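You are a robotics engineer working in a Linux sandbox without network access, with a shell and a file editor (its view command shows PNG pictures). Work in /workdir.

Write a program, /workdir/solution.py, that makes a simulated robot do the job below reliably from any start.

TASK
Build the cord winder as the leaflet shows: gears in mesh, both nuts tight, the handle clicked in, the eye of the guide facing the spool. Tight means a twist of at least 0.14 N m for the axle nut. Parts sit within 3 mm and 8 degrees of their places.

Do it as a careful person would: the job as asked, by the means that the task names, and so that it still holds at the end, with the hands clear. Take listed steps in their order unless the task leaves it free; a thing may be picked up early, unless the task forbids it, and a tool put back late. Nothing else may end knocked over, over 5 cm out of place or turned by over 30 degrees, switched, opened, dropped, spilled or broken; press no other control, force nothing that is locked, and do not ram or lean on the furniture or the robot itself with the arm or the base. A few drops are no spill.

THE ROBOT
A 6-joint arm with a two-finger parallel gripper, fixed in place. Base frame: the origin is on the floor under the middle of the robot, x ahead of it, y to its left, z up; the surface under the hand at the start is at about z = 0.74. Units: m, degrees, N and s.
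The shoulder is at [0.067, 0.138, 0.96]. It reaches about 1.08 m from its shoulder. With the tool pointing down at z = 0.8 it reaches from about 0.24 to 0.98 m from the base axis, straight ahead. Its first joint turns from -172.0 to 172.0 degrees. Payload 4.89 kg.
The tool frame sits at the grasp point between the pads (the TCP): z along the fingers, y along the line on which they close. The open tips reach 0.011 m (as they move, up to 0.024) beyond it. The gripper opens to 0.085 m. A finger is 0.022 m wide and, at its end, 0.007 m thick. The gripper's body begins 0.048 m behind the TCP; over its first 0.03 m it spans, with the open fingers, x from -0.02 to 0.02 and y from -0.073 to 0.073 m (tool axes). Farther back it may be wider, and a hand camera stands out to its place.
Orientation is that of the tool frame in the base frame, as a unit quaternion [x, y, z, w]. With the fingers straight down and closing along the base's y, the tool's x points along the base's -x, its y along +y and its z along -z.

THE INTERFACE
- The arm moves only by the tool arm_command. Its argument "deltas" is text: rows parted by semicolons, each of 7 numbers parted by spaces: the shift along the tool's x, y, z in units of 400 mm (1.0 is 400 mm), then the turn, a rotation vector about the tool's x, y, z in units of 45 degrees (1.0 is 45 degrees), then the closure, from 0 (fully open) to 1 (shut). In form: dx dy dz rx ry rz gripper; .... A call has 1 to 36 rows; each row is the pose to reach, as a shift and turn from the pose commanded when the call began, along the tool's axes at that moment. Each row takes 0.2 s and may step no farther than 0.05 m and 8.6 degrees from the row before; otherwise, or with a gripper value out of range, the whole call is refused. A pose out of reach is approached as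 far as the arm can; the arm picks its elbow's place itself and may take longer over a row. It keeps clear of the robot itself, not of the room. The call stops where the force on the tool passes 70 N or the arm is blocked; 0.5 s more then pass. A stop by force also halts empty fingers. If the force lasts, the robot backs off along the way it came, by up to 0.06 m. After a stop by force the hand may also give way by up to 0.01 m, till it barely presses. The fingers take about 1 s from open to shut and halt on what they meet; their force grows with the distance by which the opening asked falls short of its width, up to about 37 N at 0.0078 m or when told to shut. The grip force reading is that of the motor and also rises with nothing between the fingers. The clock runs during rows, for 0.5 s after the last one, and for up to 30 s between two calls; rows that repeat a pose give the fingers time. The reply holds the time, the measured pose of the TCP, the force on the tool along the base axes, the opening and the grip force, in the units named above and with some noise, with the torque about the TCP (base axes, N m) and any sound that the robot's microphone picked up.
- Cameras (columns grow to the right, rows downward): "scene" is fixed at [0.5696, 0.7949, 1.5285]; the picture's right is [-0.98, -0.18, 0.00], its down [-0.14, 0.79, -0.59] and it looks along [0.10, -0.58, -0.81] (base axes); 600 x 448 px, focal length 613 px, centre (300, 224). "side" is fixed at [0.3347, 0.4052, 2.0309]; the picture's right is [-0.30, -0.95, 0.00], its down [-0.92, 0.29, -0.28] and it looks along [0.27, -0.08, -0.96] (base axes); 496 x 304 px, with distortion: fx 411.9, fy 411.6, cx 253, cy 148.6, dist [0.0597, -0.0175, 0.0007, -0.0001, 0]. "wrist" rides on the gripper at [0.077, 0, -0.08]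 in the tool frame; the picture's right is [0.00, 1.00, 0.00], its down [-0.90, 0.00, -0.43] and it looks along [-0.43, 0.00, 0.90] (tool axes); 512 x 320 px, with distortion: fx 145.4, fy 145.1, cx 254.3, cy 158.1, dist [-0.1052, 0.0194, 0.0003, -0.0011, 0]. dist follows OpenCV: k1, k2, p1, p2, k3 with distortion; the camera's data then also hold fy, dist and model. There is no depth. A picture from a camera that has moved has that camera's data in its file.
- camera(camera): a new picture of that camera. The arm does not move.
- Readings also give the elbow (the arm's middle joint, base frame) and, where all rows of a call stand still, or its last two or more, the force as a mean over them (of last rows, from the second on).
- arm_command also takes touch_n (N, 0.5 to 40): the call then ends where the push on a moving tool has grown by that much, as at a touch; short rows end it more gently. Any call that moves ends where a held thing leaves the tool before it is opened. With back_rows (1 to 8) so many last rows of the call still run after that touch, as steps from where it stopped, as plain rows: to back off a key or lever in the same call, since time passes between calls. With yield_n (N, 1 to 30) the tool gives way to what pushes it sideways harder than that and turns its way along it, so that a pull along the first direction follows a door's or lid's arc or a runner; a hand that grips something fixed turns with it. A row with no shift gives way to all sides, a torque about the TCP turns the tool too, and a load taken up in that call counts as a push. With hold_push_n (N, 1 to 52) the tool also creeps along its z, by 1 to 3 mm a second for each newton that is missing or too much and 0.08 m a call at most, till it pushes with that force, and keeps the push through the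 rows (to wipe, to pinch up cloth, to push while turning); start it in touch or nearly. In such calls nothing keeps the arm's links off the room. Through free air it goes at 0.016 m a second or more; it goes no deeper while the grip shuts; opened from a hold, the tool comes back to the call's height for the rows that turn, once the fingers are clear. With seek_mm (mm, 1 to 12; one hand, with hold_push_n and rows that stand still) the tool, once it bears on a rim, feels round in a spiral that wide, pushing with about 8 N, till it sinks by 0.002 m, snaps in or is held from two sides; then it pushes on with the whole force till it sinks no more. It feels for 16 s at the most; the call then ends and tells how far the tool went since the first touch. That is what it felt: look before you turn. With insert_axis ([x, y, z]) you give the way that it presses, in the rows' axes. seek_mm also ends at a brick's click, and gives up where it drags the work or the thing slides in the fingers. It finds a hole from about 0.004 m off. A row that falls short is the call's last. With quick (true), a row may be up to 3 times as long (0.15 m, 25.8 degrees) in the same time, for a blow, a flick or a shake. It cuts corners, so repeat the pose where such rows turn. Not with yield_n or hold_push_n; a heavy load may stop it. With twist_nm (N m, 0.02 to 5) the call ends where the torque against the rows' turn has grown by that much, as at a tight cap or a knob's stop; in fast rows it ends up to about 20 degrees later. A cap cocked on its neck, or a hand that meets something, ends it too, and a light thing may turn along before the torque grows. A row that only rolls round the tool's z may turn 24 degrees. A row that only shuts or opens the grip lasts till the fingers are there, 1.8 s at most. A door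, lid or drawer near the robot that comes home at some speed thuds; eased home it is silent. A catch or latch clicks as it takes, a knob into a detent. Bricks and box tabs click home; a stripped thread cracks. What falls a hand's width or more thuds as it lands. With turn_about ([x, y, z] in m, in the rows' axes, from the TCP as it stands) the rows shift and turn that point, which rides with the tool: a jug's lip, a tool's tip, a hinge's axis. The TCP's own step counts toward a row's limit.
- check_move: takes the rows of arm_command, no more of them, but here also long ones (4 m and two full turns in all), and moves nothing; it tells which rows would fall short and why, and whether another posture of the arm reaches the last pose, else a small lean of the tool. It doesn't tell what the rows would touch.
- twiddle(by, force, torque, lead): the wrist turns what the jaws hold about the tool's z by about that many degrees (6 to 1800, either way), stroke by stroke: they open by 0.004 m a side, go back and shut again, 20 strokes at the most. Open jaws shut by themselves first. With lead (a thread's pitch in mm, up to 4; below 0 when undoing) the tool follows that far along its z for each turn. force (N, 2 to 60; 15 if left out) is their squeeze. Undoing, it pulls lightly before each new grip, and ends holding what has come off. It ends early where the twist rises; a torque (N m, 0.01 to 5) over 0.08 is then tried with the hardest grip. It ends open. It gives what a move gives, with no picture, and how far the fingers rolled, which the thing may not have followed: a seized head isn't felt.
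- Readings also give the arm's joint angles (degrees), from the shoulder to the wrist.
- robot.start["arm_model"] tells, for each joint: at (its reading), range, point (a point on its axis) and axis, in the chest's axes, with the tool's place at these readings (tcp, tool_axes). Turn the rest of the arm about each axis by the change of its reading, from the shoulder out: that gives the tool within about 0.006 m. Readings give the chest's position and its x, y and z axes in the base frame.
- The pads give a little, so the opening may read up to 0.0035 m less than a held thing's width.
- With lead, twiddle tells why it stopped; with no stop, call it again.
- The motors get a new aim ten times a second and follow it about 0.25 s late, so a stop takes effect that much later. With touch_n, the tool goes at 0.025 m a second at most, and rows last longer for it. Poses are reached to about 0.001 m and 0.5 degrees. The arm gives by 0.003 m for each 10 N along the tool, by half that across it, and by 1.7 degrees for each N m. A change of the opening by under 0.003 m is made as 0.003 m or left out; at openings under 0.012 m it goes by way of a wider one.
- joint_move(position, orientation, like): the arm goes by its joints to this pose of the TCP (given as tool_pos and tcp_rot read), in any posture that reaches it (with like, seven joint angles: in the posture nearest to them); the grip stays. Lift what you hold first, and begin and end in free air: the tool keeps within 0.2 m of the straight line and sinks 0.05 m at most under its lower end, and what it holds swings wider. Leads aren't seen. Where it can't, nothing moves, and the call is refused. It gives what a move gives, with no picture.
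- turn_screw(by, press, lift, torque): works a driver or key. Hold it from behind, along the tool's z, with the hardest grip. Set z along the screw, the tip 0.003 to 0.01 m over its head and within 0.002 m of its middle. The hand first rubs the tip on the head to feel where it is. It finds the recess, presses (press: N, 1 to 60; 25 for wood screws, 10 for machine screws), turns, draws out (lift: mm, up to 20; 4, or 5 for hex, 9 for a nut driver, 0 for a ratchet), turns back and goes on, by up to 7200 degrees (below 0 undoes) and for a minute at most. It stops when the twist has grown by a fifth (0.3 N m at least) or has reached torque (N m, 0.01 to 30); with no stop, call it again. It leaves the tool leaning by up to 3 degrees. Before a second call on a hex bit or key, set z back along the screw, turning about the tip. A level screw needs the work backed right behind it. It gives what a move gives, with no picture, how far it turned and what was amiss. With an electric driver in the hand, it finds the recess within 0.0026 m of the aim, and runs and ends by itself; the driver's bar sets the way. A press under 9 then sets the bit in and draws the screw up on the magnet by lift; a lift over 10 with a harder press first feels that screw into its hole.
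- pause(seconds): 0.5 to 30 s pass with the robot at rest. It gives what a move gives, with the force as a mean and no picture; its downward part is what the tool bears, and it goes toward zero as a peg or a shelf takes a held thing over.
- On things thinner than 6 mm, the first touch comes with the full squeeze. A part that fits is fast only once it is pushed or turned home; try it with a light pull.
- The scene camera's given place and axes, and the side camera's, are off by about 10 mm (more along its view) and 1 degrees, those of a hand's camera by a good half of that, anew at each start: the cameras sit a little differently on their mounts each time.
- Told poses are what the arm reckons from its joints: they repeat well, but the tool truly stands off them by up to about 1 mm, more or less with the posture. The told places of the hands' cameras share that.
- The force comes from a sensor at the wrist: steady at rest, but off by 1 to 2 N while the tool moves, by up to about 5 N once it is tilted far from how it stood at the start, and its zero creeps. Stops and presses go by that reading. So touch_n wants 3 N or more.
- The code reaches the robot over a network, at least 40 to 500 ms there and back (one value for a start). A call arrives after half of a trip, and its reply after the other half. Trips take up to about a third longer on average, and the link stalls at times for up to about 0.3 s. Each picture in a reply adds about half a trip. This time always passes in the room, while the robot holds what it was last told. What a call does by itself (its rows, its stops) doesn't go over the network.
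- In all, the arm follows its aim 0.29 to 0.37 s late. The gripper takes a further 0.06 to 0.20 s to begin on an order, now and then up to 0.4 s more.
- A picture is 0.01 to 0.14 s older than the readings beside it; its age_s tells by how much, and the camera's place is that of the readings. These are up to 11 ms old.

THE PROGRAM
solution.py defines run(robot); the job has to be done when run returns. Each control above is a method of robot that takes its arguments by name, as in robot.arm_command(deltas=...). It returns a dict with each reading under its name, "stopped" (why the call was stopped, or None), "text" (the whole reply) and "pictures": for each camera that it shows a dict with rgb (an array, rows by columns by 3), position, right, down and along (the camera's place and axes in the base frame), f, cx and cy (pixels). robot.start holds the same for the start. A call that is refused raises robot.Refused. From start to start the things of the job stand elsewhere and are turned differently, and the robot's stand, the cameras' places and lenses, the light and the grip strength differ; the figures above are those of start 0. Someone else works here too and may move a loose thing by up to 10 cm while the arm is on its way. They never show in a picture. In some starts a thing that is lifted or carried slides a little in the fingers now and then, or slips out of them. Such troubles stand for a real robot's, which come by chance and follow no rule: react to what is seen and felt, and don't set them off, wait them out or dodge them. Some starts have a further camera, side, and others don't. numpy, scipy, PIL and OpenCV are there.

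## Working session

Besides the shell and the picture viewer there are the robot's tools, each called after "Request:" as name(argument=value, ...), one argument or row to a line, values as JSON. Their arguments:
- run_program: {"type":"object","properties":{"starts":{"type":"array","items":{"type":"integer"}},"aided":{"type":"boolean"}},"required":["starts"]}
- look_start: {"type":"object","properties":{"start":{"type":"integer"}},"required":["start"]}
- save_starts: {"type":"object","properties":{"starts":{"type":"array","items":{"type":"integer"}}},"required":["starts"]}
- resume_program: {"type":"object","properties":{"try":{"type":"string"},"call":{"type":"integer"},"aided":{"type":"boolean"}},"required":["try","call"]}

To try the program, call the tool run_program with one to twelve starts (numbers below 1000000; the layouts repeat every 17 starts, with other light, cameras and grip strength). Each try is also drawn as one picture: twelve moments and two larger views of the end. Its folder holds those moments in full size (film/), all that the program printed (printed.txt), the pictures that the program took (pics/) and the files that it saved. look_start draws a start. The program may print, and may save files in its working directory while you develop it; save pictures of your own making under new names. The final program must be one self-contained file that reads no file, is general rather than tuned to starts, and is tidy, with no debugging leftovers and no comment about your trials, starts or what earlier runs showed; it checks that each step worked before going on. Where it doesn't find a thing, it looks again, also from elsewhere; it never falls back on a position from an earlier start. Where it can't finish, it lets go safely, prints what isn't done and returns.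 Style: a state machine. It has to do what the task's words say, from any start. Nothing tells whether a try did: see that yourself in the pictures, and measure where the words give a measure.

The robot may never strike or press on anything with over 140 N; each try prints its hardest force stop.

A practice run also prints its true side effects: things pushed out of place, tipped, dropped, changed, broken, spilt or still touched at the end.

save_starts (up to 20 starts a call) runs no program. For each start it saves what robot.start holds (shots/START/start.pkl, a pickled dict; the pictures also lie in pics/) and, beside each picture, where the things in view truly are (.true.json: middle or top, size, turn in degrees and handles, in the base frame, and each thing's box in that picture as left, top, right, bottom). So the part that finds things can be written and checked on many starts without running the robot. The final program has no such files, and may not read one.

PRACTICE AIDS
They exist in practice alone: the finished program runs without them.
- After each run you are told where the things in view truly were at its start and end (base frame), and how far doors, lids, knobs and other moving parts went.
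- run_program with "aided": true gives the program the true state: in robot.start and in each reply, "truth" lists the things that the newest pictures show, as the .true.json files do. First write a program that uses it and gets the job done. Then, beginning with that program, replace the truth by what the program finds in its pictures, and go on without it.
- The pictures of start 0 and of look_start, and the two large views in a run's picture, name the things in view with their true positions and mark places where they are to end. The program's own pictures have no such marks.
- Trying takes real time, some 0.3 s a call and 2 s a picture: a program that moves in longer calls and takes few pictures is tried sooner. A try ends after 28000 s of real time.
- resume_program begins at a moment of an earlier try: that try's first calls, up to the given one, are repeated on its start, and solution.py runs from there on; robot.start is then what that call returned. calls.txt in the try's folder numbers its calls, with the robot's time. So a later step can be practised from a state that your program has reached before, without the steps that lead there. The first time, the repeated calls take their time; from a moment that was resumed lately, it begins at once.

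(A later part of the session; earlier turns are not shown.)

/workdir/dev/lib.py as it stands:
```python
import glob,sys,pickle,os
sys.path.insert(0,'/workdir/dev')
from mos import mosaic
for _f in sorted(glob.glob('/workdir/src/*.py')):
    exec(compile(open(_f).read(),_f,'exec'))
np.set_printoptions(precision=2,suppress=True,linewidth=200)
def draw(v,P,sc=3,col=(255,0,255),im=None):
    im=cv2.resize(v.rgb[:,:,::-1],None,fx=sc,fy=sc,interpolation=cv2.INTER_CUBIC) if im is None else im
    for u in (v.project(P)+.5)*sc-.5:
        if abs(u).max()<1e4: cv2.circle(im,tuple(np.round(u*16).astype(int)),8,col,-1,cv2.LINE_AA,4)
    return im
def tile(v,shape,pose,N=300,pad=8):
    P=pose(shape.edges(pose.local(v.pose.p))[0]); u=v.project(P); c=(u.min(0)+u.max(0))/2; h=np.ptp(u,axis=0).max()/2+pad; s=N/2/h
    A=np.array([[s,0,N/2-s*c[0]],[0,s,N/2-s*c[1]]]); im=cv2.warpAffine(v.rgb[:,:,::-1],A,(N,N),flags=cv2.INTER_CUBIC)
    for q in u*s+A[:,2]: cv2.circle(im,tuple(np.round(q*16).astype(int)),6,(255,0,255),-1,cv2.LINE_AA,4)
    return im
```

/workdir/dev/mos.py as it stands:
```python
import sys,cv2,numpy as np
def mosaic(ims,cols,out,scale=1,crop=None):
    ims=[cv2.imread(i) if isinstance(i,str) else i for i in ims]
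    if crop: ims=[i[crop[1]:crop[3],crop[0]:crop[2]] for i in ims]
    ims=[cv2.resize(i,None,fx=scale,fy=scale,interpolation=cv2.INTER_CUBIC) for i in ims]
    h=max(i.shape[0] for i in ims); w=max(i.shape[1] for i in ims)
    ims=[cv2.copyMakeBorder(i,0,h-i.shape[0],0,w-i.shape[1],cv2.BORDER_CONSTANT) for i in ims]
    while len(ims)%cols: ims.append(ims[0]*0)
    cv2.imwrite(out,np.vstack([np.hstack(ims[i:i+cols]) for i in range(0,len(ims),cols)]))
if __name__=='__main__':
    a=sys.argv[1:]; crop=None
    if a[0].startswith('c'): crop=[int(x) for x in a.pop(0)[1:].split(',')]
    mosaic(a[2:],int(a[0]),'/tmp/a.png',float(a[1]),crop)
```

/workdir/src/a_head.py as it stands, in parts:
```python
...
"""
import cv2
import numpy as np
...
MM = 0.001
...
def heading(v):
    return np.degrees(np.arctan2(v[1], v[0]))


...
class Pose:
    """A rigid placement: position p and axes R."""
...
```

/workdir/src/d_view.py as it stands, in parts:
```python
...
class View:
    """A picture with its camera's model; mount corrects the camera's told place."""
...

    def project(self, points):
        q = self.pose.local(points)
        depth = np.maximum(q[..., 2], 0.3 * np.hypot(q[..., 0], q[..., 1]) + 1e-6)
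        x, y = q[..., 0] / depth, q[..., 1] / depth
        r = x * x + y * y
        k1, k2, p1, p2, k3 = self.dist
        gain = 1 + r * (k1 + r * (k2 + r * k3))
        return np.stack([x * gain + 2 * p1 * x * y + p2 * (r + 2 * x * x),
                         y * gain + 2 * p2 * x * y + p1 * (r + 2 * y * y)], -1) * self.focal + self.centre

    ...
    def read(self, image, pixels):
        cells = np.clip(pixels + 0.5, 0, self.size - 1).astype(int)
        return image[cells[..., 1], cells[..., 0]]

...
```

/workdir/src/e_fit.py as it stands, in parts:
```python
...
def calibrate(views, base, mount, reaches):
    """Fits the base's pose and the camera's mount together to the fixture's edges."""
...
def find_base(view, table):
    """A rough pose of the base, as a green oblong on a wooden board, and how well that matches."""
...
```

Request:
run_program(
  starts=[34,35,36,37,38,39,40,41,42,43,44,45],
  aided=true,
)

```text
start 34: the program ran to its end; ended at 86 s after 60 calls; force stops 0; side effects: none; picture: runs/008_start34/film.png
truly, at the start (base frame, m): large gear middle [0.738, 0.507, 0.763], turned 1.0 degrees; small gear middle [0.756, 0.281, 0.78], turned 14.0 degrees; cord spool middle [0.756, 0.205, 0.773], turned 84.0 degrees; cord guide middle [0.727, -0.02, 0.781], turned 0.0 degrees; axle nut middle [0.735, 0.355, 0.755], turned 134.0 degrees; axle nut middle [0.701, 0.087, 0.755], turned 119.0 degrees; crank handle middle [0.71, 0.398, 0.757], turned -142.0 degrees
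truly, at the end (base frame, m): large gear middle [0.738, 0.507, 0.763], turned 1.0 degrees; small gear middle [0.756, 0.281, 0.78], turned 14.0 degrees; cord spool middle [0.756, 0.205, 0.773], turned 84.0 degrees; cord guide middle [0.727, -0.02, 0.781], turned 0.0 degrees; axle nut middle [0.735, 0.355, 0.755], turned 134.0 degrees; axle nut middle [0.701, 0.087, 0.755], turned 119.0 degrees; crank handle middle [0.71, 0.398, 0.757], turned -142.0 degrees; folded yellow t-shirt middle [0.743, -0.217, 0.771], turned -89.0 degrees; folded yellow t-shirt middle [0.754, -0.224, 0.75], turned -91.0 degrees; winder board middle [0.687, 0.25, 0.751], turned -90.0 degrees; winder base middle [0.647, 0.25, 0.794], turned -90.0 degrees; winder leaflet middle [0.956, 0.307, 0.873], turned -103.0 degrees

start 35: the program ran to its end; ended at 72 s after 60 calls; force stops 0; side effects: none; picture: runs/008_start35/film.png
truly, at the start (base frame, m): large gear middle [0.783, 0.507, 0.763], turned -75.0 degrees; small gear middle [0.813, 0.252, 0.78], turned -106.0 degrees; cord spool middle [0.737, 0.11, 0.773], turned 60.0 degrees; cord guide middle [0.777, 0.03, 0.781], turned 0.0 degrees; axle nut middle [0.635, 0.523, 0.752], turned -163.0 degrees; axle nut middle [0.65, -0.02, 0.751], turned -86.0 degrees; crank handle middle [0.596, 0.592, 0.749], turned -12.0 degrees; winder base middle [0.697, 0.3, 0.794], turned -90.0 degrees
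truly, at the end (base frame, m): large gear middle [0.783, 0.507, 0.763], turned -75.0 degrees; small gear middle [0.813, 0.252, 0.78], turned -106.0 degrees; cord spool middle [0.737, 0.11, 0.773], turned 60.0 degrees; cord guide middle [0.777, 0.03, 0.781], turned 0.0 degrees; axle nut middle [0.635, 0.523, 0.752], turned -163.0 degrees; axle nut middle [0.65, -0.02, 0.751], turned -86.0 degrees; crank handle middle [0.582, 0.521, 0.749], turned -12.0 degrees; folded yellow t-shirt middle [0.793, -0.167, 0.771], turned -89.0 degrees; folded yellow t-shirt middle [0.804, -0.174, 0.75], turned -91.0 degrees; winder base middle [0.697, 0.3, 0.794], turned -90.0 degrees; winder board middle [0.737, 0.3, 0.751], turned -90.0 degrees; winder leaflet middle [0.985, 0.193, 0.873], turned -90.0 degrees
truly, parts that move: brown carton right wall turns from 90 (shut) to 0 (open) degrees: 2 at the start, 2 to 2 on the way, 2 at the end; brown carton right bottom flap turns from 90 (shut) to 0 (open) degrees: -0 at the start, -0 to -0 on the way, -0 at the end; brown carton back wall turns from 90 (shut) to 0 (open) degrees: 178 at the start, 178 to 178 on the way, 178 at the end

start 36: the program ran to its end; ended at 80 s after 60 calls; force stops 0; side effects: none; picture: runs/008_start36/film.png
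truly, at the start (base frame, m): large gear middle [0.782, 0.466, 0.763], turned 84.0 degrees; small gear middle [0.647, 0.043, 0.78], turned -4.0 degrees; cord spool middle [0.811, 0.094, 0.773], turned 101.0 degrees; cord guide middle [0.777, -0.07, 0.781], turned 0.0 degrees; axle nut middle [0.667, 0.375, 0.755], turned -90.0 degrees; axle nut middle [0.829, -0.063, 0.755], turned 149.0 degrees; crank handle middle [0.65, 0.427, 0.757], turned 171.0 degrees; winder base middle [0.697, 0.2, 0.794], turned -90.0 degrees
truly, at the end (base frame, m): large gear middle [0.782, 0.466, 0.763], turned 84.0 degrees; small gear middle [0.647, 0.043, 0.78], turned -4.0 degrees; cord spool middle [0.811, 0.094, 0.773], turned 101.0 degrees; cord guide middle [0.777, -0.07, 0.781], turned 0.0 degrees; axle nut middle [0.667, 0.375, 0.755], turned -90.0 degrees; axle nut middle [0.829, -0.063, 0.755], turned 149.0 degrees; crank handle middle [0.65, 0.427, 0.757], turned 171.0 degrees; folded yellow t-shirt middle [0.793, -0.267, 0.771], turned -89.0 degrees; folded yellow t-shirt middle [0.804, -0.274, 0.75], turned -91.0 degrees; winder board middle [0.737, 0.2, 0.751], turned -90.0 degrees; winder base middle [0.697, 0.2, 0.794], turned -90.0 degrees; winder leaflet middle [0.999, 0.184, 0.873], turned -86.0 degrees

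start 37: the program ran to its end; ended at 80 s after 60 calls; force stops 0; side effects: none; picture: runs/008_start37/film.png
truly, at the start (base frame, m): large gear middle [0.778, 0.555, 0.763], turned 10.0 degrees; small gear middle [0.654, 0.13, 0.78], turned -153.0 degrees; cord spool middle [0.794, 0.257, 0.773], turned -164.0 degrees; cord guide middle [0.777, 0.03, 0.781], turned 0.0 degrees; axle nut middle [0.82, 0.366, 0.755], turned 59.0 degrees; axle nut middle [0.704, 0.013, 0.755], turned -56.0 degrees; crank handle middle [0.611, 0.583, 0.749], turned 165.0 degrees
truly, at the end (base frame, m): large gear middle [0.778, 0.555, 0.763], turned 10.0 degrees; small gear middle [0.654, 0.13, 0.78], turned -153.0 degrees; cord spool middle [0.794, 0.257, 0.773], turned -164.0 degrees; cord guide middle [0.777, 0.03, 0.781], turned 0.0 degrees; axle nut middle [0.82, 0.366, 0.755], turned 59.0 degrees; axle nut middle [0.704, 0.013, 0.755], turned -56.0 degrees; crank handle middle [0.611, 0.583, 0.749], turned 165.0 degrees; folded yellow t-shirt middle [0.793, -0.167, 0.771], turned -89.0 degrees; folded yellow t-shirt middle [0.804, -0.174, 0.75], turned -91.0 degrees; winder base middle [0.697, 0.3, 0.794], turned -90.0 degrees; winder board middle [0.737, 0.3, 0.751], turned -90.0 degrees; winder leaflet middle [1.002, 0.318, 0.873], turned -96.0 degrees
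truly, parts that move: brown carton right wall turns from 90 (shut) to 0 (open) degrees: 2 at the start, 2 to 2 on the way, 2 at the end; brown carton right bottom flap turns from 90 (shut) to 0 (open) degrees: -0 at the start, -0 to -0 on the way, -0 at the end

start 38: the program ran to its end; ended at 75 s after 60 calls; force stops 0; side effects: none; picture: runs/008_start38/film.png
truly, at the start (base frame, m): large gear middle [0.717, 0.405, 0.763], turned -60.0 degrees; small gear middle [0.604, -0.001, 0.78], turned -47.0 degrees; cord spool middle [0.756, 0.009, 0.773], turned -109.0 degrees; cord guide middle [0.727, -0.07, 0.781], turned 0.0 degrees; axle nut middle [0.762, 0.127, 0.755], turned -112.0 degrees; axle nut middle [0.728, -0.115, 0.753], turned 81.0 degrees; crank handle middle [0.825, 0.306, 0.748], turned -165.0 degrees
truly, at the end (base frame, m): large gear middle [0.717, 0.405, 0.763], turned -60.0 degrees; small gear middle [0.604, -0.001, 0.78], turned -47.0 degrees; cord spool middle [0.756, 0.009, 0.773], turned -109.0 degrees; cord guide middle [0.727, -0.07, 0.781], turned 0.0 degrees; axle nut middle [0.762, 0.127, 0.755], turned -112.0 degrees; axle nut middle [0.728, -0.115, 0.753], turned 81.0 degrees; crank handle middle [0.825, 0.306, 0.748], turned -165.0 degrees; folded yellow t-shirt middle [0.743, -0.267, 0.771], turned -89.0 degrees; folded yellow t-shirt middle [0.754, -0.274, 0.75], turned -91.0 degrees; winder board middle [0.687, 0.2, 0.751], turned -90.0 degrees; winder base middle [0.647, 0.2, 0.794], turned -90.0 degrees

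start 39: the program ran to its end; ended at 83 s after 60 calls; force stops 0; side effects: none; picture: runs/008_start39/film.png
truly, at the start (base frame, m): large gear middle [0.817, 0.355, 0.763], turned -60.0 degrees; small gear middle [0.844, 0.003, 0.78], turned -90.0 degrees; cord spool middle [0.852, 0.096, 0.773], turned -53.0 degrees; cord guide middle [0.827, -0.12, 0.781], turned 0.0 degrees; axle nut middle [0.867, 0.181, 0.755], turned -79.0 degrees; axle nut middle [0.725, -0.149, 0.755], turned 46.0 degrees; crank handle middle [0.685, 0.526, 0.749], turned 98.0 degrees
truly, at the end (base frame, m): large gear middle [0.817, 0.355, 0.763], turned -60.0 degrees; small gear middle [0.844, 0.003, 0.78], turned -90.0 degrees; cord spool middle [0.852, 0.096, 0.773], turned -53.0 degrees; cord guide middle [0.827, -0.12, 0.781], turned 0.0 degrees; axle nut middle [0.867, 0.181, 0.755], turned -79.0 degrees; axle nut middle [0.725, -0.149, 0.755], turned 46.0 degrees; crank handle middle [0.685, 0.526, 0.749], turned 98.0 degrees; folded yellow t-shirt middle [0.843, -0.317, 0.771], turned -89.0 degrees; folded yellow t-shirt middle [0.854, -0.324, 0.75], turned -91.0 degrees; winder base middle [0.747, 0.15, 0.794], turned -90.0 degrees; winder board middle [0.787, 0.15, 0.751], turned -90.0 degrees
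truly, parts that move: brown carton right top flap turns from 90 (shut) to 0 (open) degrees: -0 at the start, -0 to -0 on the way, -0 at the end; brown carton right wall turns from 90 (shut) to 0 (open) degrees: 2 at the start, 2 to 2 on the way, 2 at the end; brown carton right bottom flap turns from 90 (shut) to 0 (open) degrees: -0 at the start, -0 to -0 on the way, -0 at the end; brown carton back top flap turns from 90 (shut) to 0 (open) degrees: 0 at the start, 0 to 0 on the way, 0 at the end; brown carton back wall turns from 90 (shut) to 0 (open) degrees: 178 at the start, 178 to 178 on the way, 178 at the end; brown carton back bottom flap turns from 90 (shut) to 0 (open) degrees: 0 at the start, 0 to 0 on the way, 0 at the end

start 40: the program ran to its end; ended at 72 s after 60 calls; force stops 0; side effects: none; picture: runs/008_start40/film.png
truly, at the start (base frame, m): large gear middle [0.733, 0.607, 0.763], turned -149.0 degrees; small gear middle [0.657, 0.113, 0.78], turned -143.0 degrees; cord spool middle [0.747, 0.164, 0.773], turned -160.0 degrees; cord guide middle [0.727, 0.03, 0.781], turned 0.0 degrees; axle nut middle [0.772, 0.293, 0.755], turned -16.0 degrees; axle nut middle [0.77, 0.078, 0.755], turned 131.0 degrees; crank handle middle [0.719, 0.324, 0.757], turned -178.0 degrees
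truly, at the end (base frame, m): large gear middle [0.733, 0.607, 0.763], turned -149.0 degrees; small gear middle [0.657, 0.113, 0.78], turned -143.0 degrees; cord spool middle [0.747, 0.164, 0.773], turned -160.0 degrees; cord guide middle [0.727, 0.03, 0.781], turned 0.0 degrees; axle nut middle [0.772, 0.293, 0.755], turned -16.0 degrees; axle nut middle [0.77, 0.078, 0.755], turned 131.0 degrees; crank handle middle [0.719, 0.324, 0.757], turned -178.0 degrees; folded yellow t-shirt middle [0.743, -0.167, 0.771], turned -89.0 degrees; folded yellow t-shirt middle [0.754, -0.174, 0.75], turned -91.0 degrees; winder board middle [0.687, 0.3, 0.751], turned -90.0 degrees; winder base middle [0.647, 0.3, 0.794], turned -90.0 degrees; winder leaflet middle [0.953, 0.389, 0.873], turned -89.0 degrees
truly, parts that move: brown carton right wall turns from 90 (shut) to 0 (open) degrees: 2 at the start, 2 to 2 on the way, 2 at the end; brown carton back top flap turns from 90 (shut) to 0 (open) degrees: 0 at the start, 0 to 0 on the way, 0 at the end

start 41: the program ran to its end; ended at 92 s after 60 calls; force stops 0; side effects: none; picture: runs/008_start41/film.png
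truly, at the start (base frame, m): large gear middle [0.801, 0.499, 0.763], turned -165.0 degrees; small gear middle [0.874, 0.208, 0.78], turned 94.0 degrees; cord spool middle [0.71, 0.007, 0.773], turned -44.0 degrees; cord guide middle [0.827, 0.03, 0.781], turned 0.0 degrees; axle nut middle [0.879, 0.286, 0.755], turned -40.0 degrees; axle nut middle [0.693, 0.131, 0.755], turned -171.0 degrees; crank handle middle [0.816, 0.299, 0.757], turned 127.0 degrees; winder base middle [0.747, 0.3, 0.794], turned -90.0 degrees; winder board middle [0.787, 0.3, 0.751], turned -90.0 degrees
truly, at the end (base frame, m): large gear middle [0.801, 0.499, 0.763], turned -165.0 degrees; small gear middle [0.874, 0.208, 0.78], turned 94.0 degrees; cord spool middle [0.71, 0.007, 0.773], turned -44.0 degrees; cord guide middle [0.827, 0.03, 0.781], turned 0.0 degrees; axle nut middle [0.879, 0.286, 0.755], turned -40.0 degrees; axle nut middle [0.693, 0.131, 0.755], turned -171.0 degrees; crank handle middle [0.816, 0.299, 0.757], turned 127.0 degrees; folded yellow t-shirt middle [0.843, -0.167, 0.771], turned -89.0 degrees; folded yellow t-shirt middle [0.854, -0.174, 0.75], turned -91.0 degrees; winder base middle [0.747, 0.3, 0.794], turned -90.0 degrees; winder board middle [0.787, 0.3, 0.751], turned -90.0 degrees

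start 42: the program ran to its end; ended at 89 s after 60 calls; force stops 0; side effects: none; picture: runs/008_start42/film.png
truly, at the start (base frame, m): large gear middle [0.77, 0.548, 0.763], turned -82.0 degrees; small gear middle [0.792, 0.208, 0.78], turned -79.0 degrees; cord spool middle [0.76, 0.094, 0.773], turned 144.0 degrees; cord guide middle [0.777, 0.03, 0.781], turned 0.0 degrees; axle nut middle [0.667, 0.475, 0.755], turned -90.0 degrees; axle nut middle [0.778, 0.304, 0.755], turned -139.0 degrees; crank handle middle [0.683, 0.534, 0.757], turned -57.0 degrees; folded yellow t-shirt middle [0.793, -0.167, 0.771], turned -89.0 degrees; folded yellow t-shirt middle [0.804, -0.174, 0.75], turned -91.0 degrees; winder base middle [0.697, 0.3, 0.794], turned -90.0 degrees; winder board middle [0.737, 0.3, 0.751], turned -90.0 degrees
truly, at the end (base frame, m): large gear middle [0.77, 0.548, 0.763], turned -82.0 degrees; small gear middle [0.792, 0.208, 0.78], turned -79.0 degrees; cord spool middle [0.76, 0.094, 0.773], turned 144.0 degrees; cord guide middle [0.777, 0.03, 0.781], turned 0.0 degrees; axle nut middle [0.667, 0.475, 0.755], turned -90.0 degrees; axle nut middle [0.778, 0.304, 0.755], turned -139.0 degrees; crank handle middle [0.683, 0.534, 0.757], turned -57.0 degrees; folded yellow t-shirt middle [0.793, -0.167, 0.771], turned -89.0 degrees; folded yellow t-shirt middle [0.804, -0.174, 0.75], turned -91.0 degrees; winder board middle [0.737, 0.3, 0.751], turned -90.0 degrees; winder base middle [0.697, 0.3, 0.794], turned -90.0 degrees; winder leaflet middle [1.006, 0.282, 0.873], turned -84.0 degrees

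start 43: the program ran to its end; ended at 69 s after 60 calls; force stops 0; side effects: none; picture: runs/008_start43/film.png
truly, at the start (base frame, m): large gear middle [0.756, 0.532, 0.763], turned -69.0 degrees; small gear middle [0.639, -0.075, 0.777], turned -98.0 degrees; cord spool middle [0.826, 0.191, 0.773], turned 171.0 degrees; cord guide middle [0.777, -0.02, 0.781], turned 0.0 degrees; axle nut middle [0.742, 0.408, 0.755], turned -116.0 degrees; axle nut middle [0.83, 0.043, 0.755], turned 67.0 degrees; crank handle middle [0.616, 0.476, 0.748], turned -169.0 degrees; winder base middle [0.697, 0.25, 0.794], turned -90.0 degrees; winder board middle [0.737, 0.25, 0.751], turned -90.0 degrees
truly, at the end (base frame, m): large gear middle [0.756, 0.532, 0.763], turned -69.0 degrees; small gear middle [0.639, -0.075, 0.777], turned -98.0 degrees; cord spool middle [0.826, 0.191, 0.773], turned 171.0 degrees; cord guide middle [0.777, -0.02, 0.781], turned 0.0 degrees; axle nut middle [0.742, 0.408, 0.755], turned -116.0 degrees; axle nut middle [0.83, 0.043, 0.755], turned 67.0 degrees; crank handle middle [0.616, 0.476, 0.748], turned -169.0 degrees; folded yellow t-shirt middle [0.793, -0.217, 0.771], turned -89.0 degrees; folded yellow t-shirt middle [0.804, -0.224, 0.75], turned -91.0 degrees; winder base middle [0.697, 0.25, 0.794], turned -90.0 degrees; winder board middle [0.737, 0.25, 0.751], turned -90.0 degrees

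start 44: the program ran to its end; ended at 66 s after 60 calls; force stops 0; side effects: none; picture: runs/008_start44/film.png
truly, at the start (base frame, m): large gear middle [0.813, 0.545, 0.763], turned 11.0 degrees; small gear middle [0.701, 0.07, 0.78], turned 139.0 degrees; cord spool middle [0.751, -0.051, 0.773], turned -124.0 degrees; cord guide middle [0.827, -0.02, 0.781], turned 0.0 degrees; axle nut middle [0.893, 0.314, 0.751], turned -4.0 degrees; axle nut middle [0.829, 0.169, 0.755], turned -9.0 degrees; crank handle middle [0.868, 0.268, 0.757], turned 155.0 degrees; winder base middle [0.747, 0.25, 0.794], turned -90.0 degrees
truly, at the end (base frame, m): large gear middle [0.813, 0.545, 0.763], turned 11.0 degrees; small gear middle [0.701, 0.07, 0.78], turned 139.0 degrees; cord spool middle [0.751, -0.051, 0.773], turned -124.0 degrees; cord guide middle [0.827, -0.02, 0.781], turned 0.0 degrees; axle nut middle [0.893, 0.314, 0.751], turned -4.0 degrees; axle nut middle [0.829, 0.169, 0.755], turned -9.0 degrees; crank handle middle [0.868, 0.268, 0.757], turned 155.0 degrees; folded yellow t-shirt middle [0.843, -0.217, 0.771], turned -89.0 degrees; folded yellow t-shirt middle [0.854, -0.224, 0.75], turned -91.0 degrees; winder base middle [0.747, 0.25, 0.794], turned -90.0 degrees; winder board middle [0.787, 0.25, 0.751], turned -90.0 degrees

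start 45: the program ran to its end; ended at 67 s after 60 calls; force stops 0; side effects: none; picture: runs/008_start45/film.png
truly, at the start (base frame, m): large gear middle [0.757, 0.555, 0.763], turned -46.0 degrees; small gear middle [0.632, 0.07, 0.78], turned -90.0 degrees; cord spool middle [0.777, 0.202, 0.773], turned 111.0 degrees; cord guide middle [0.727, -0.02, 0.781], turned 0.0 degrees; axle nut middle [0.777, 0.313, 0.755], turned 43.0 degrees; axle nut middle [0.655, 0.001, 0.755], turned 61.0 degrees; crank handle middle [0.661, 0.45, 0.757], turned -179.0 degrees; winder base middle [0.647, 0.25, 0.794], turned -90.0 degrees; winder board middle [0.687, 0.25, 0.751], turned -90.0 degrees
truly, at the end (base frame, m): large gear middle [0.757, 0.555, 0.763], turned -46.0 degrees; small gear middle [0.632, 0.07, 0.78], turned -90.0 degrees; cord spool middle [0.777, 0.202, 0.773], turned 111.0 degrees; cord guide middle [0.727, -0.02, 0.781], turned 0.0 degrees; axle nut middle [0.777, 0.313, 0.755], turned 43.0 degrees; axle nut middle [0.655, 0.001, 0.755], turned 61.0 degrees; crank handle middle [0.661, 0.45, 0.757], turned -179.0 degrees; folded yellow t-shirt middle [0.743, -0.217, 0.771], turned -89.0 degrees; folded yellow t-shirt middle [0.754, -0.224, 0.75], turned -91.0 degrees; winder board middle [0.687, 0.25, 0.751], turned -90.0 degrees; winder base middle [0.647, 0.25, 0.794], turned -90.0 degrees; winder leaflet middle [0.947, 0.202, 0.873], turned -83.0 degrees
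truly, parts that move: brown carton right top flap turns from 90 (shut) to 0 (open) degrees: -0 at the start, -0 to -0 on the way, -0 at the end
```

```bash
cd /workdir; ls runs | tail -15; tail -5 solution.py
```

```text
007_start27
007_start29
007_start31
008_start34
008_start35
008_start36
008_start37
008_start38
008_start39
008_start40
008_start41
008_start42
008_start43
008_start44
008_start45
        for o in tr:
            if 'winder' not in o['name'] and np.linalg.norm((o['centre']-c)[:2])<.09: z=max(z,o['foot_top_z'][1]+.025)
        if min(np.linalg.norm((B+[0,d,0]-c)[:2]) for d in (-.028,.048))<.09: z=.862
        if c[0]-B[0]>.135: z=max(z,.83); c[0]-=.03
        a.over([c[0],c[1],z],yaw(-35),h=.87); a.shot('close '+t['name']); a.roll(-70); a.shot('close '+t['name'])
```

Request:
run_program(
  starts=[46,47,48,49,50],
  aided=true,
)

```text
start 46: the program ran to its end; ended at 77 s after 60 calls; force stops 0; side effects: none; picture: runs/009_start46/film.png
truly, at the start (base frame, m): large gear middle [0.776, 0.487, 0.763], turned -126.0 degrees; small gear middle [0.81, 0.157, 0.78], turned 135.0 degrees; cord spool middle [0.829, -0.065, 0.773], turned -8.0 degrees; cord guide middle [0.777, -0.07, 0.781], turned 0.0 degrees; axle nut middle [0.636, 0.436, 0.752], turned -170.0 degrees; axle nut middle [0.72, -0.042, 0.755], turned 61.0 degrees; crank handle middle [0.825, 0.27, 0.757], turned -146.0 degrees
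truly, at the end (base frame, m): large gear middle [0.776, 0.487, 0.763], turned -126.0 degrees; small gear middle [0.81, 0.157, 0.78], turned 135.0 degrees; cord spool middle [0.829, -0.065, 0.773], turned -8.0 degrees; cord guide middle [0.777, -0.07, 0.781], turned 0.0 degrees; axle nut middle [0.636, 0.436, 0.752], turned -170.0 degrees; axle nut middle [0.72, -0.042, 0.755], turned 61.0 degrees; crank handle middle [0.825, 0.27, 0.757], turned -146.0 degrees; folded yellow t-shirt middle [0.793, -0.267, 0.771], turned -89.0 degrees; folded yellow t-shirt middle [0.804, -0.274, 0.75], turned -91.0 degrees; winder board middle [0.737, 0.2, 0.751], turned -90.0 degrees; winder base middle [0.697, 0.2, 0.794], turned -90.0 degrees; winder leaflet middle [0.995, 0.279, 0.873], turned -91.0 degrees
truly, parts that move: brown carton right top flap turns from 90 (shut) to 0 (open) degrees: -0 at the start, -0 to -0 on the way, -0 at the end

start 47: the program ran to its end; ended at 78 s after 60 calls; force stops 0; side effects: none; picture: runs/009_start47/film.png
truly, at the start (base frame, m): large gear middle [0.784, 0.512, 0.763], turned 102.0 degrees; small gear middle [0.658, 0.083, 0.78], turned 95.0 degrees; cord spool middle [0.683, -0.011, 0.773], turned -161.0 degrees; cord guide middle [0.777, -0.02, 0.781], turned 0.0 degrees; axle nut middle [0.77, 0.419, 0.755], turned 8.0 degrees; axle nut middle [0.789, 0.15, 0.755], turned -180.0 degrees; crank handle middle [0.689, 0.448, 0.757], turned 153.0 degrees; winder base middle [0.697, 0.25, 0.794], turned -90.0 degrees; winder board middle [0.737, 0.25, 0.751], turned -90.0 degrees
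truly, at the end (base frame, m): large gear middle [0.784, 0.512, 0.763], turned 102.0 degrees; small gear middle [0.658, 0.083, 0.78], turned 95.0 degrees; cord spool middle [0.683, -0.011, 0.773], turned -161.0 degrees; cord guide middle [0.777, -0.02, 0.781], turned 0.0 degrees; axle nut middle [0.77, 0.419, 0.755], turned 8.0 degrees; axle nut middle [0.789, 0.15, 0.755], turned -180.0 degrees; crank handle middle [0.689, 0.448, 0.757], turned 153.0 degrees; folded yellow t-shirt middle [0.793, -0.217, 0.771], turned -89.0 degrees; folded yellow t-shirt middle [0.804, -0.224, 0.75], turned -91.0 degrees; winder board middle [0.737, 0.25, 0.751], turned -90.0 degrees; winder base middle [0.697, 0.25, 0.794], turned -90.0 degrees; winder leaflet middle [0.99, 0.284, 0.873], turned -92.0 degrees

start 48: the program ran to its end; ended at 86 s after 60 calls; force stops 0; side effects: none; picture: runs/009_start48/film.png
truly, at the start (base frame, m): large gear middle [0.843, 0.395, 0.763], turned 99.0 degrees; small gear middle [0.68, 0.006, 0.778], turned -111.0 degrees; cord spool middle [0.792, 0.025, 0.773], turned -23.0 degrees; cord guide middle [0.827, -0.07, 0.781], turned 0.0 degrees; axle nut middle [0.857, 0.288, 0.755], turned 74.0 degrees; axle nut middle [0.759, -0.114, 0.753], turned -60.0 degrees; crank handle middle [0.727, 0.475, 0.774], turned -90.0 degrees; winder base middle [0.747, 0.2, 0.794], turned -90.0 degrees; winder board middle [0.787, 0.2, 0.751], turned -90.0 degrees
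truly, at the end (base frame, m): large gear middle [0.843, 0.395, 0.763], turned 99.0 degrees; small gear middle [0.68, 0.006, 0.778], turned -111.0 degrees; cord spool middle [0.792, 0.025, 0.773], turned -23.0 degrees; cord guide middle [0.827, -0.07, 0.781], turned 0.0 degrees; axle nut middle [0.857, 0.288, 0.755], turned 74.0 degrees; axle nut middle [0.759, -0.114, 0.753], turned -60.0 degrees; crank handle middle [0.727, 0.475, 0.774], turned -90.0 degrees; folded yellow t-shirt middle [0.843, -0.267, 0.771], turned -89.0 degrees; folded yellow t-shirt middle [0.854, -0.274, 0.75], turned -91.0 degrees; winder base middle [0.747, 0.2, 0.794], turned -90.0 degrees; winder board middle [0.787, 0.2, 0.751], turned -90.0 degrees; winder leaflet middle [1.048, 0.17, 0.873], turned -86.0 degrees
truly, parts that move: brown carton right top flap turns from 90 (shut) to 0 (open) degrees: -0 at the start, -0 to -0 on the way, -0 at the end; brown carton right wall turns from 90 (shut) to 0 (open) degrees: 2 at the start, 2 to 2 on the way, 2 at the end

start 49: the program ran to its end; ended at 63 s after 60 calls; force stops 0; side effects: none; picture: runs/009_start49/film.png
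truly, at the start (base frame, m): large gear middle [0.691, 0.471, 0.763], turned 70.0 degrees; small gear middle [0.73, 0.302, 0.78], turned -11.0 degrees; cord spool middle [0.69, 0.122, 0.773], turned -83.0 degrees; cord guide middle [0.677, -0.02, 0.781], turned 0.0 degrees; axle nut middle [0.679, 0.214, 0.755], turned 129.0 degrees; axle nut middle [0.606, -0.064, 0.753], turned 68.0 degrees; crank handle middle [0.574, 0.467, 0.757], turned -143.0 degrees; winder base middle [0.597, 0.25, 0.794], turned -90.0 degrees; winder board middle [0.637, 0.25, 0.751], turned -90.0 degrees; folded yellow t-shirt middle [0.693, -0.217, 0.771], turned -89.0 degrees; folded yellow t-shirt middle [0.704, -0.224, 0.75], turned -91.0 degrees
truly, at the end (base frame, m): large gear middle [0.691, 0.471, 0.763], turned 70.0 degrees; small gear middle [0.73, 0.302, 0.78], turned -11.0 degrees; cord spool middle [0.69, 0.122, 0.773], turned -83.0 degrees; cord guide middle [0.677, -0.02, 0.781], turned 0.0 degrees; axle nut middle [0.679, 0.214, 0.755], turned 129.0 degrees; axle nut middle [0.606, -0.064, 0.753], turned 68.0 degrees; crank handle middle [0.574, 0.467, 0.757], turned -143.0 degrees; folded yellow t-shirt middle [0.693, -0.217, 0.771], turned -89.0 degrees; folded yellow t-shirt middle [0.704, -0.224, 0.75], turned -91.0 degrees; winder base middle [0.597, 0.25, 0.794], turned -90.0 degrees; winder board middle [0.637, 0.25, 0.751], turned -90.0 degrees; winder leaflet middle [0.893, 0.162, 0.873], turned -95.0 degrees

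start 50: the program ran to its end; ended at 68 s after 60 calls; force stops 0; side effects: none; picture: runs/009_start50/film.png
truly, at the start (base frame, m): large gear middle [0.734, 0.411, 0.763], turned -2.0 degrees; small gear middle [0.772, 0.06, 0.78], turned -46.0 degrees; cord spool middle [0.745, 0.253, 0.773], turned -150.0 degrees; cord guide middle [0.727, -0.07, 0.781], turned 0.0 degrees; axle nut middle [0.736, 0.517, 0.752], turned -78.0 degrees; axle nut middle [0.655, 0.005, 0.755], turned 80.0 degrees; crank handle middle [0.592, 0.552, 0.748], turned -93.0 degrees; winder base middle [0.647, 0.2, 0.794], turned -90.0 degrees; winder board middle [0.687, 0.2, 0.751], turned -90.0 degrees
truly, at the end (base frame, m): large gear middle [0.734, 0.411, 0.763], turned -2.0 degrees; small gear middle [0.772, 0.06, 0.78], turned -46.0 degrees; cord spool middle [0.745, 0.253, 0.773], turned -150.0 degrees; cord guide middle [0.727, -0.07, 0.781], turned 0.0 degrees; axle nut middle [0.736, 0.517, 0.752], turned -78.0 degrees; axle nut middle [0.655, 0.005, 0.755], turned 80.0 degrees; crank handle middle [0.592, 0.552, 0.748], turned -93.0 degrees; folded yellow t-shirt middle [0.743, -0.267, 0.771], turned -89.0 degrees; folded yellow t-shirt middle [0.754, -0.274, 0.75], turned -91.0 degrees; winder board middle [0.687, 0.2, 0.751], turned -90.0 degrees; winder base middle [0.647, 0.2, 0.794], turned -90.0 degrees; winder leaflet middle [0.962, 0.235, 0.873], turned -89.0 degrees
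truly, parts that move: brown carton back bottom flap turns from 90 (shut) to 0 (open) degrees: 0 at the start, 0 to 0 on the way, 0 at the end; brown carton right wall turns from 90 (shut) to 0 (open) degrees: 2 at the start, 2 to 2 on the way, 2 at the end; brown carton right bottom flap turns from 90 (shut) to 0 (open) degrees: -0 at the start, -0 to -0 on the way, -0 at the end; brown carton back top flap turns from 90 (shut) to 0 (open) degrees: 0 at the start, 0 to 0 on the way, 0 at the end; brown carton back wall turns from 90 (shut) to 0 (open) degrees: 178 at the start, 178 to 178 on the way, 178 at the end
```

```bash
cd /workdir/dev; cat >> lib.py <<'E'
def load(s):
    return pickle.load(open(glob.glob(f'/workdir/runs/00[789]_start{s}/log.pkl')[0],'rb'))
cv2.setNumThreads(1)
E
cat > t_cal.py <<'E'
from lib import *
import time
out={}
for s in range(34,51):
    L=load(s)
    V=[View(l[1]) for l in L[:9]]
    bl=np.zeros((320,512),np.uint8); bl[215:]=1; bl[170:,:215]=1; bl[170:,295:]=1
    for v in V: v.blocked=bl
    t=time.time(); sc,b0=find_base(V[2],.74); t1=time.time()
    b1,m,e1=calibrate(V[2:3],b0,Pose(),(8,4,2))
    b,m,e=calibrate(V[1:],b1,Pose(),(16,8,4,2,2)); t2=time.time()
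    g=np.array([t for t in L[0][3] if 'guide' in t['name']][0]['centre'])+[-.0803,.27,0]; g[2]=.765
    print(s,'%.2f'%sc,(b1.p-g)*1e3,(b.p-g)*1e3,'%.2f e %.2f'%(heading(b.R[:,0]),e),m.p*1e3,'%.1f %.1f'%(t1-t,t2-t1))
    out[s]=(b.p,b.R,m.p,m.R)
pickle.dump(out,open('cal008.pkl','wb'))
E
python3 t_cal.py
```

```text
34 0.39 [ 1.97 -1.32 -2.43] [ 0.24 -0.87  0.88] -90.10 e 0.49 [ 1.03 -0.35 -4.11] 0.4 1.0
35 0.33 [-8.15 -3.94 10.24] [0.13 0.54 1.46] -90.02 e 0.59 [ 4.53  3.87 11.63] 0.4 1.0
36 0.33 [-5.33 -3.18 14.52] [ 0.58 -0.89  2.14] -89.99 e 0.56 [ 1.98  0.07 13.73] 0.3 1.0
37 0.37 [ 7.3  -6.99 -8.75] [ 0.45 -0.37  1.63] -89.97 e 0.58 [  6.75  -1.38 -12.23] 0.4 1.0
38 0.34 [ 4.5   1.6  -7.07] [0.76 0.24 1.36] -89.97 e 0.58 [-1.29  0.55 -8.89] 0.3 1.0
39 0.42 [4.14 4.24 0.85] [ 0.23 -0.43  0.86] -89.98 e 0.43 [-4.67 -2.57 -1.49] 0.3 1.0
40 0.36 [-2.28 -7.54  4.86] [-0.09 -0.33  1.46] -90.03 e 0.58 [6.5  0.3  4.08] 0.3 1.0
41 0.35 [3.19 1.35 7.09] [ 0.64 -0.34  0.84] -90.06 e 0.56 [-1.24 -4.08  4.62] 0.3 1.0
42 0.35 [ 1.73 -0.83 -1.48] [ 0.04 -0.9   1.09] -90.03 e 0.53 [ 0.03 -0.15 -3.06] 0.4 1.0
43 0.34 [-0.38 -0.46  2.45] [-0.12 -0.48  1.14] -90.03 e 0.54 [-0.14 -0.04  0.82] 0.3 1.0
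44 0.35 [-0.58 -1.86 -5.27] [ 0.57 -0.03  1.28] -90.03 e 0.55 [ 1.68  4.09 -5.26] 0.3 1.0
45 0.34 [ 7.11  5.49 -7.74] [0.36 0.42 0.42] -89.92 e 0.57 [-4.89 -1.4  -9.88] 0.4 1.0
46 0.36 [-5.78 -3.45  7.01] [-0.74  0.99  2.21] -89.93 e 0.52 [4.5  2.78 6.58] 0.3 1.0
47 0.36 [ 0.97 -2.46  1.57] [ 1.47 -0.03  0.97] -90.01 e 0.58 [2.06 0.47 0.59] 0.3 1.0
48 0.37 [-4.66  0.87 -3.42] [ 0.45 -0.59  0.72] -90.01 e 0.54 [-1.32  5.83 -1.84] 0.4 1.0
49 0.35 [-6.92  2.55  7.74] [ 0.26 -0.22  1.17] -90.04 e 0.58 [-2.59  3.47  9.16] 0.3 1.0
50 0.35 [ 5.85 -2.19  3.29] [ 0.54 -0.66  1.57] -90.00 e 0.58 [ 1.61 -5.02 -0.49] 0.4 1.0
```

```bash
cd /workdir; cat > src/c_z_hand.py <<'E'
# ---------------------------------------------------------------- the hand's outline

FULL_OPENING = 0.085


def tip_reach(opening):
    """How far the fingertips reach beyond the TCP."""
    return np.interp(opening, [0.021, 0.042, 0.064, 0.085], [0.0236, 0.0216, 0.0176, 0.0105])


def finger_boxes(opening):
    """Opposite corners of boxes, in the tool frame, that enclose the fingers and the palm."""
    half, tip = opening / 2 / MM, tip_reach(opening) / MM
    finger = np.array([[(-11, half, tip - 20), (11, half + 8, tip)],
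                       [(-11, half, tip - 37), (11, half + 13, tip - 20)],
                       [(-14, half, tip - 65), (14, half + 31, tip - 37)],
                       [(-20, max(half - 12, 0), tip - 60), (20, half + 14, tip - 38)],
                       [(-20, 0, -90), (20, max(62, half + 31), tip - 60)],
                       [(-38, 0, -160), (38, 45, -63)]]) * MM
    return np.vstack([finger, finger * [1, -1, 1]])


WRIST_BOXES = np.array([[(30, -30, -140), (120, 30, -64)],      # the camera
                        [(-80, -35, -145), (-30, 35, -85)],     # the housing across from it
                        [(-50, -50, -300), (50, 50, -140)]]) * MM


def box_skin(box, step):
    """Points on the faces of a box."""
    counts = np.ceil(np.abs(box[1] - box[0]) / step).astype(int)
    share = np.indices(counts + 1).reshape(3, -1).T / counts
    return box[0] + share[np.any(share % 1 == 0, axis=1)] * (box[1] - box[0])


@functools.lru_cache(maxsize=None)
def hand_skin(opening):
    """Points on the hand, in the tool frame; they lie closest at the fingertips."""
    boxes = np.vstack([finger_boxes(opening), WRIST_BOXES])
    return np.vstack([box_skin(box, np.interp(box[1, 2], [-0.06, 0.01], [0.016, 0.004])) for box in boxes])


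E
sed -i 's/^import cv2$/import functools\nimport itertools\n\nimport cv2/' src/a_head.py
python3 - <<'E'
s=open('src/d_view.py').read()
s=s.replace('''    def project(self''','''    def block(self, points):
        """Marks the pixels behind a convex body as hidden."""
        hull = cv2.convexHull(self.project(points).round().astype(np.int32))
        cv2.fillConvexPoly(self.blocked, hull, 1)
        cv2.polylines(self.blocked, [hull], True, 1, 4)

    def project(self''')
open('src/d_view.py','w').write(s)
E
cd dev; cat >> lib.py <<'E'
def tool_of(l): return Pose(l[2]['tool_pos'],Rotation.from_quat(l[2]['tcp_rot']).as_matrix())
def views_of(s,L=None):
    L=L or load(s); c=pickle.load(open('/workdir/dev/cal008.pkl' if s>33 else '/workdir/dev/cal007.pkl','rb'))[s]; base,m=Pose(*c[:2]),Pose(*c[2:])
    V=[]
    for l in L:
        v=View(l[1],m); v.name=l[0]; v.truth=l[3]; v.tool=tool_of(l)
        for b in finger_boxes(l[2]['gripper_width']): v.block(v.tool(box_skin(b,.01)))
        V.append(v)
    return V,base,m
E
cat > v1.py <<'E'
from lib import *
ims=[]
for s,ii in ((35,[2]),(37,[2]),(17,None),(20,None)):
    V,b,m=views_of(s)
    if ii is None: ii=[i for i,v in enumerate(V) if v.name=='held'][1::3]
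    for i in ii:
        v=V[i]; im=v.rgb[:,:,::-1].copy(); cv2.drawContours(im,cv2.findContours(v.blocked,cv2.RETR_LIST,cv2.CHAIN_APPROX_NONE)[0],-1,(255,0,255)); ims.append(im)
mosaic(ims,3,'/tmp/a.png',1.2); print(len(hand_skin(.03)))
E
python3 v1.py
```

```text
2024
```

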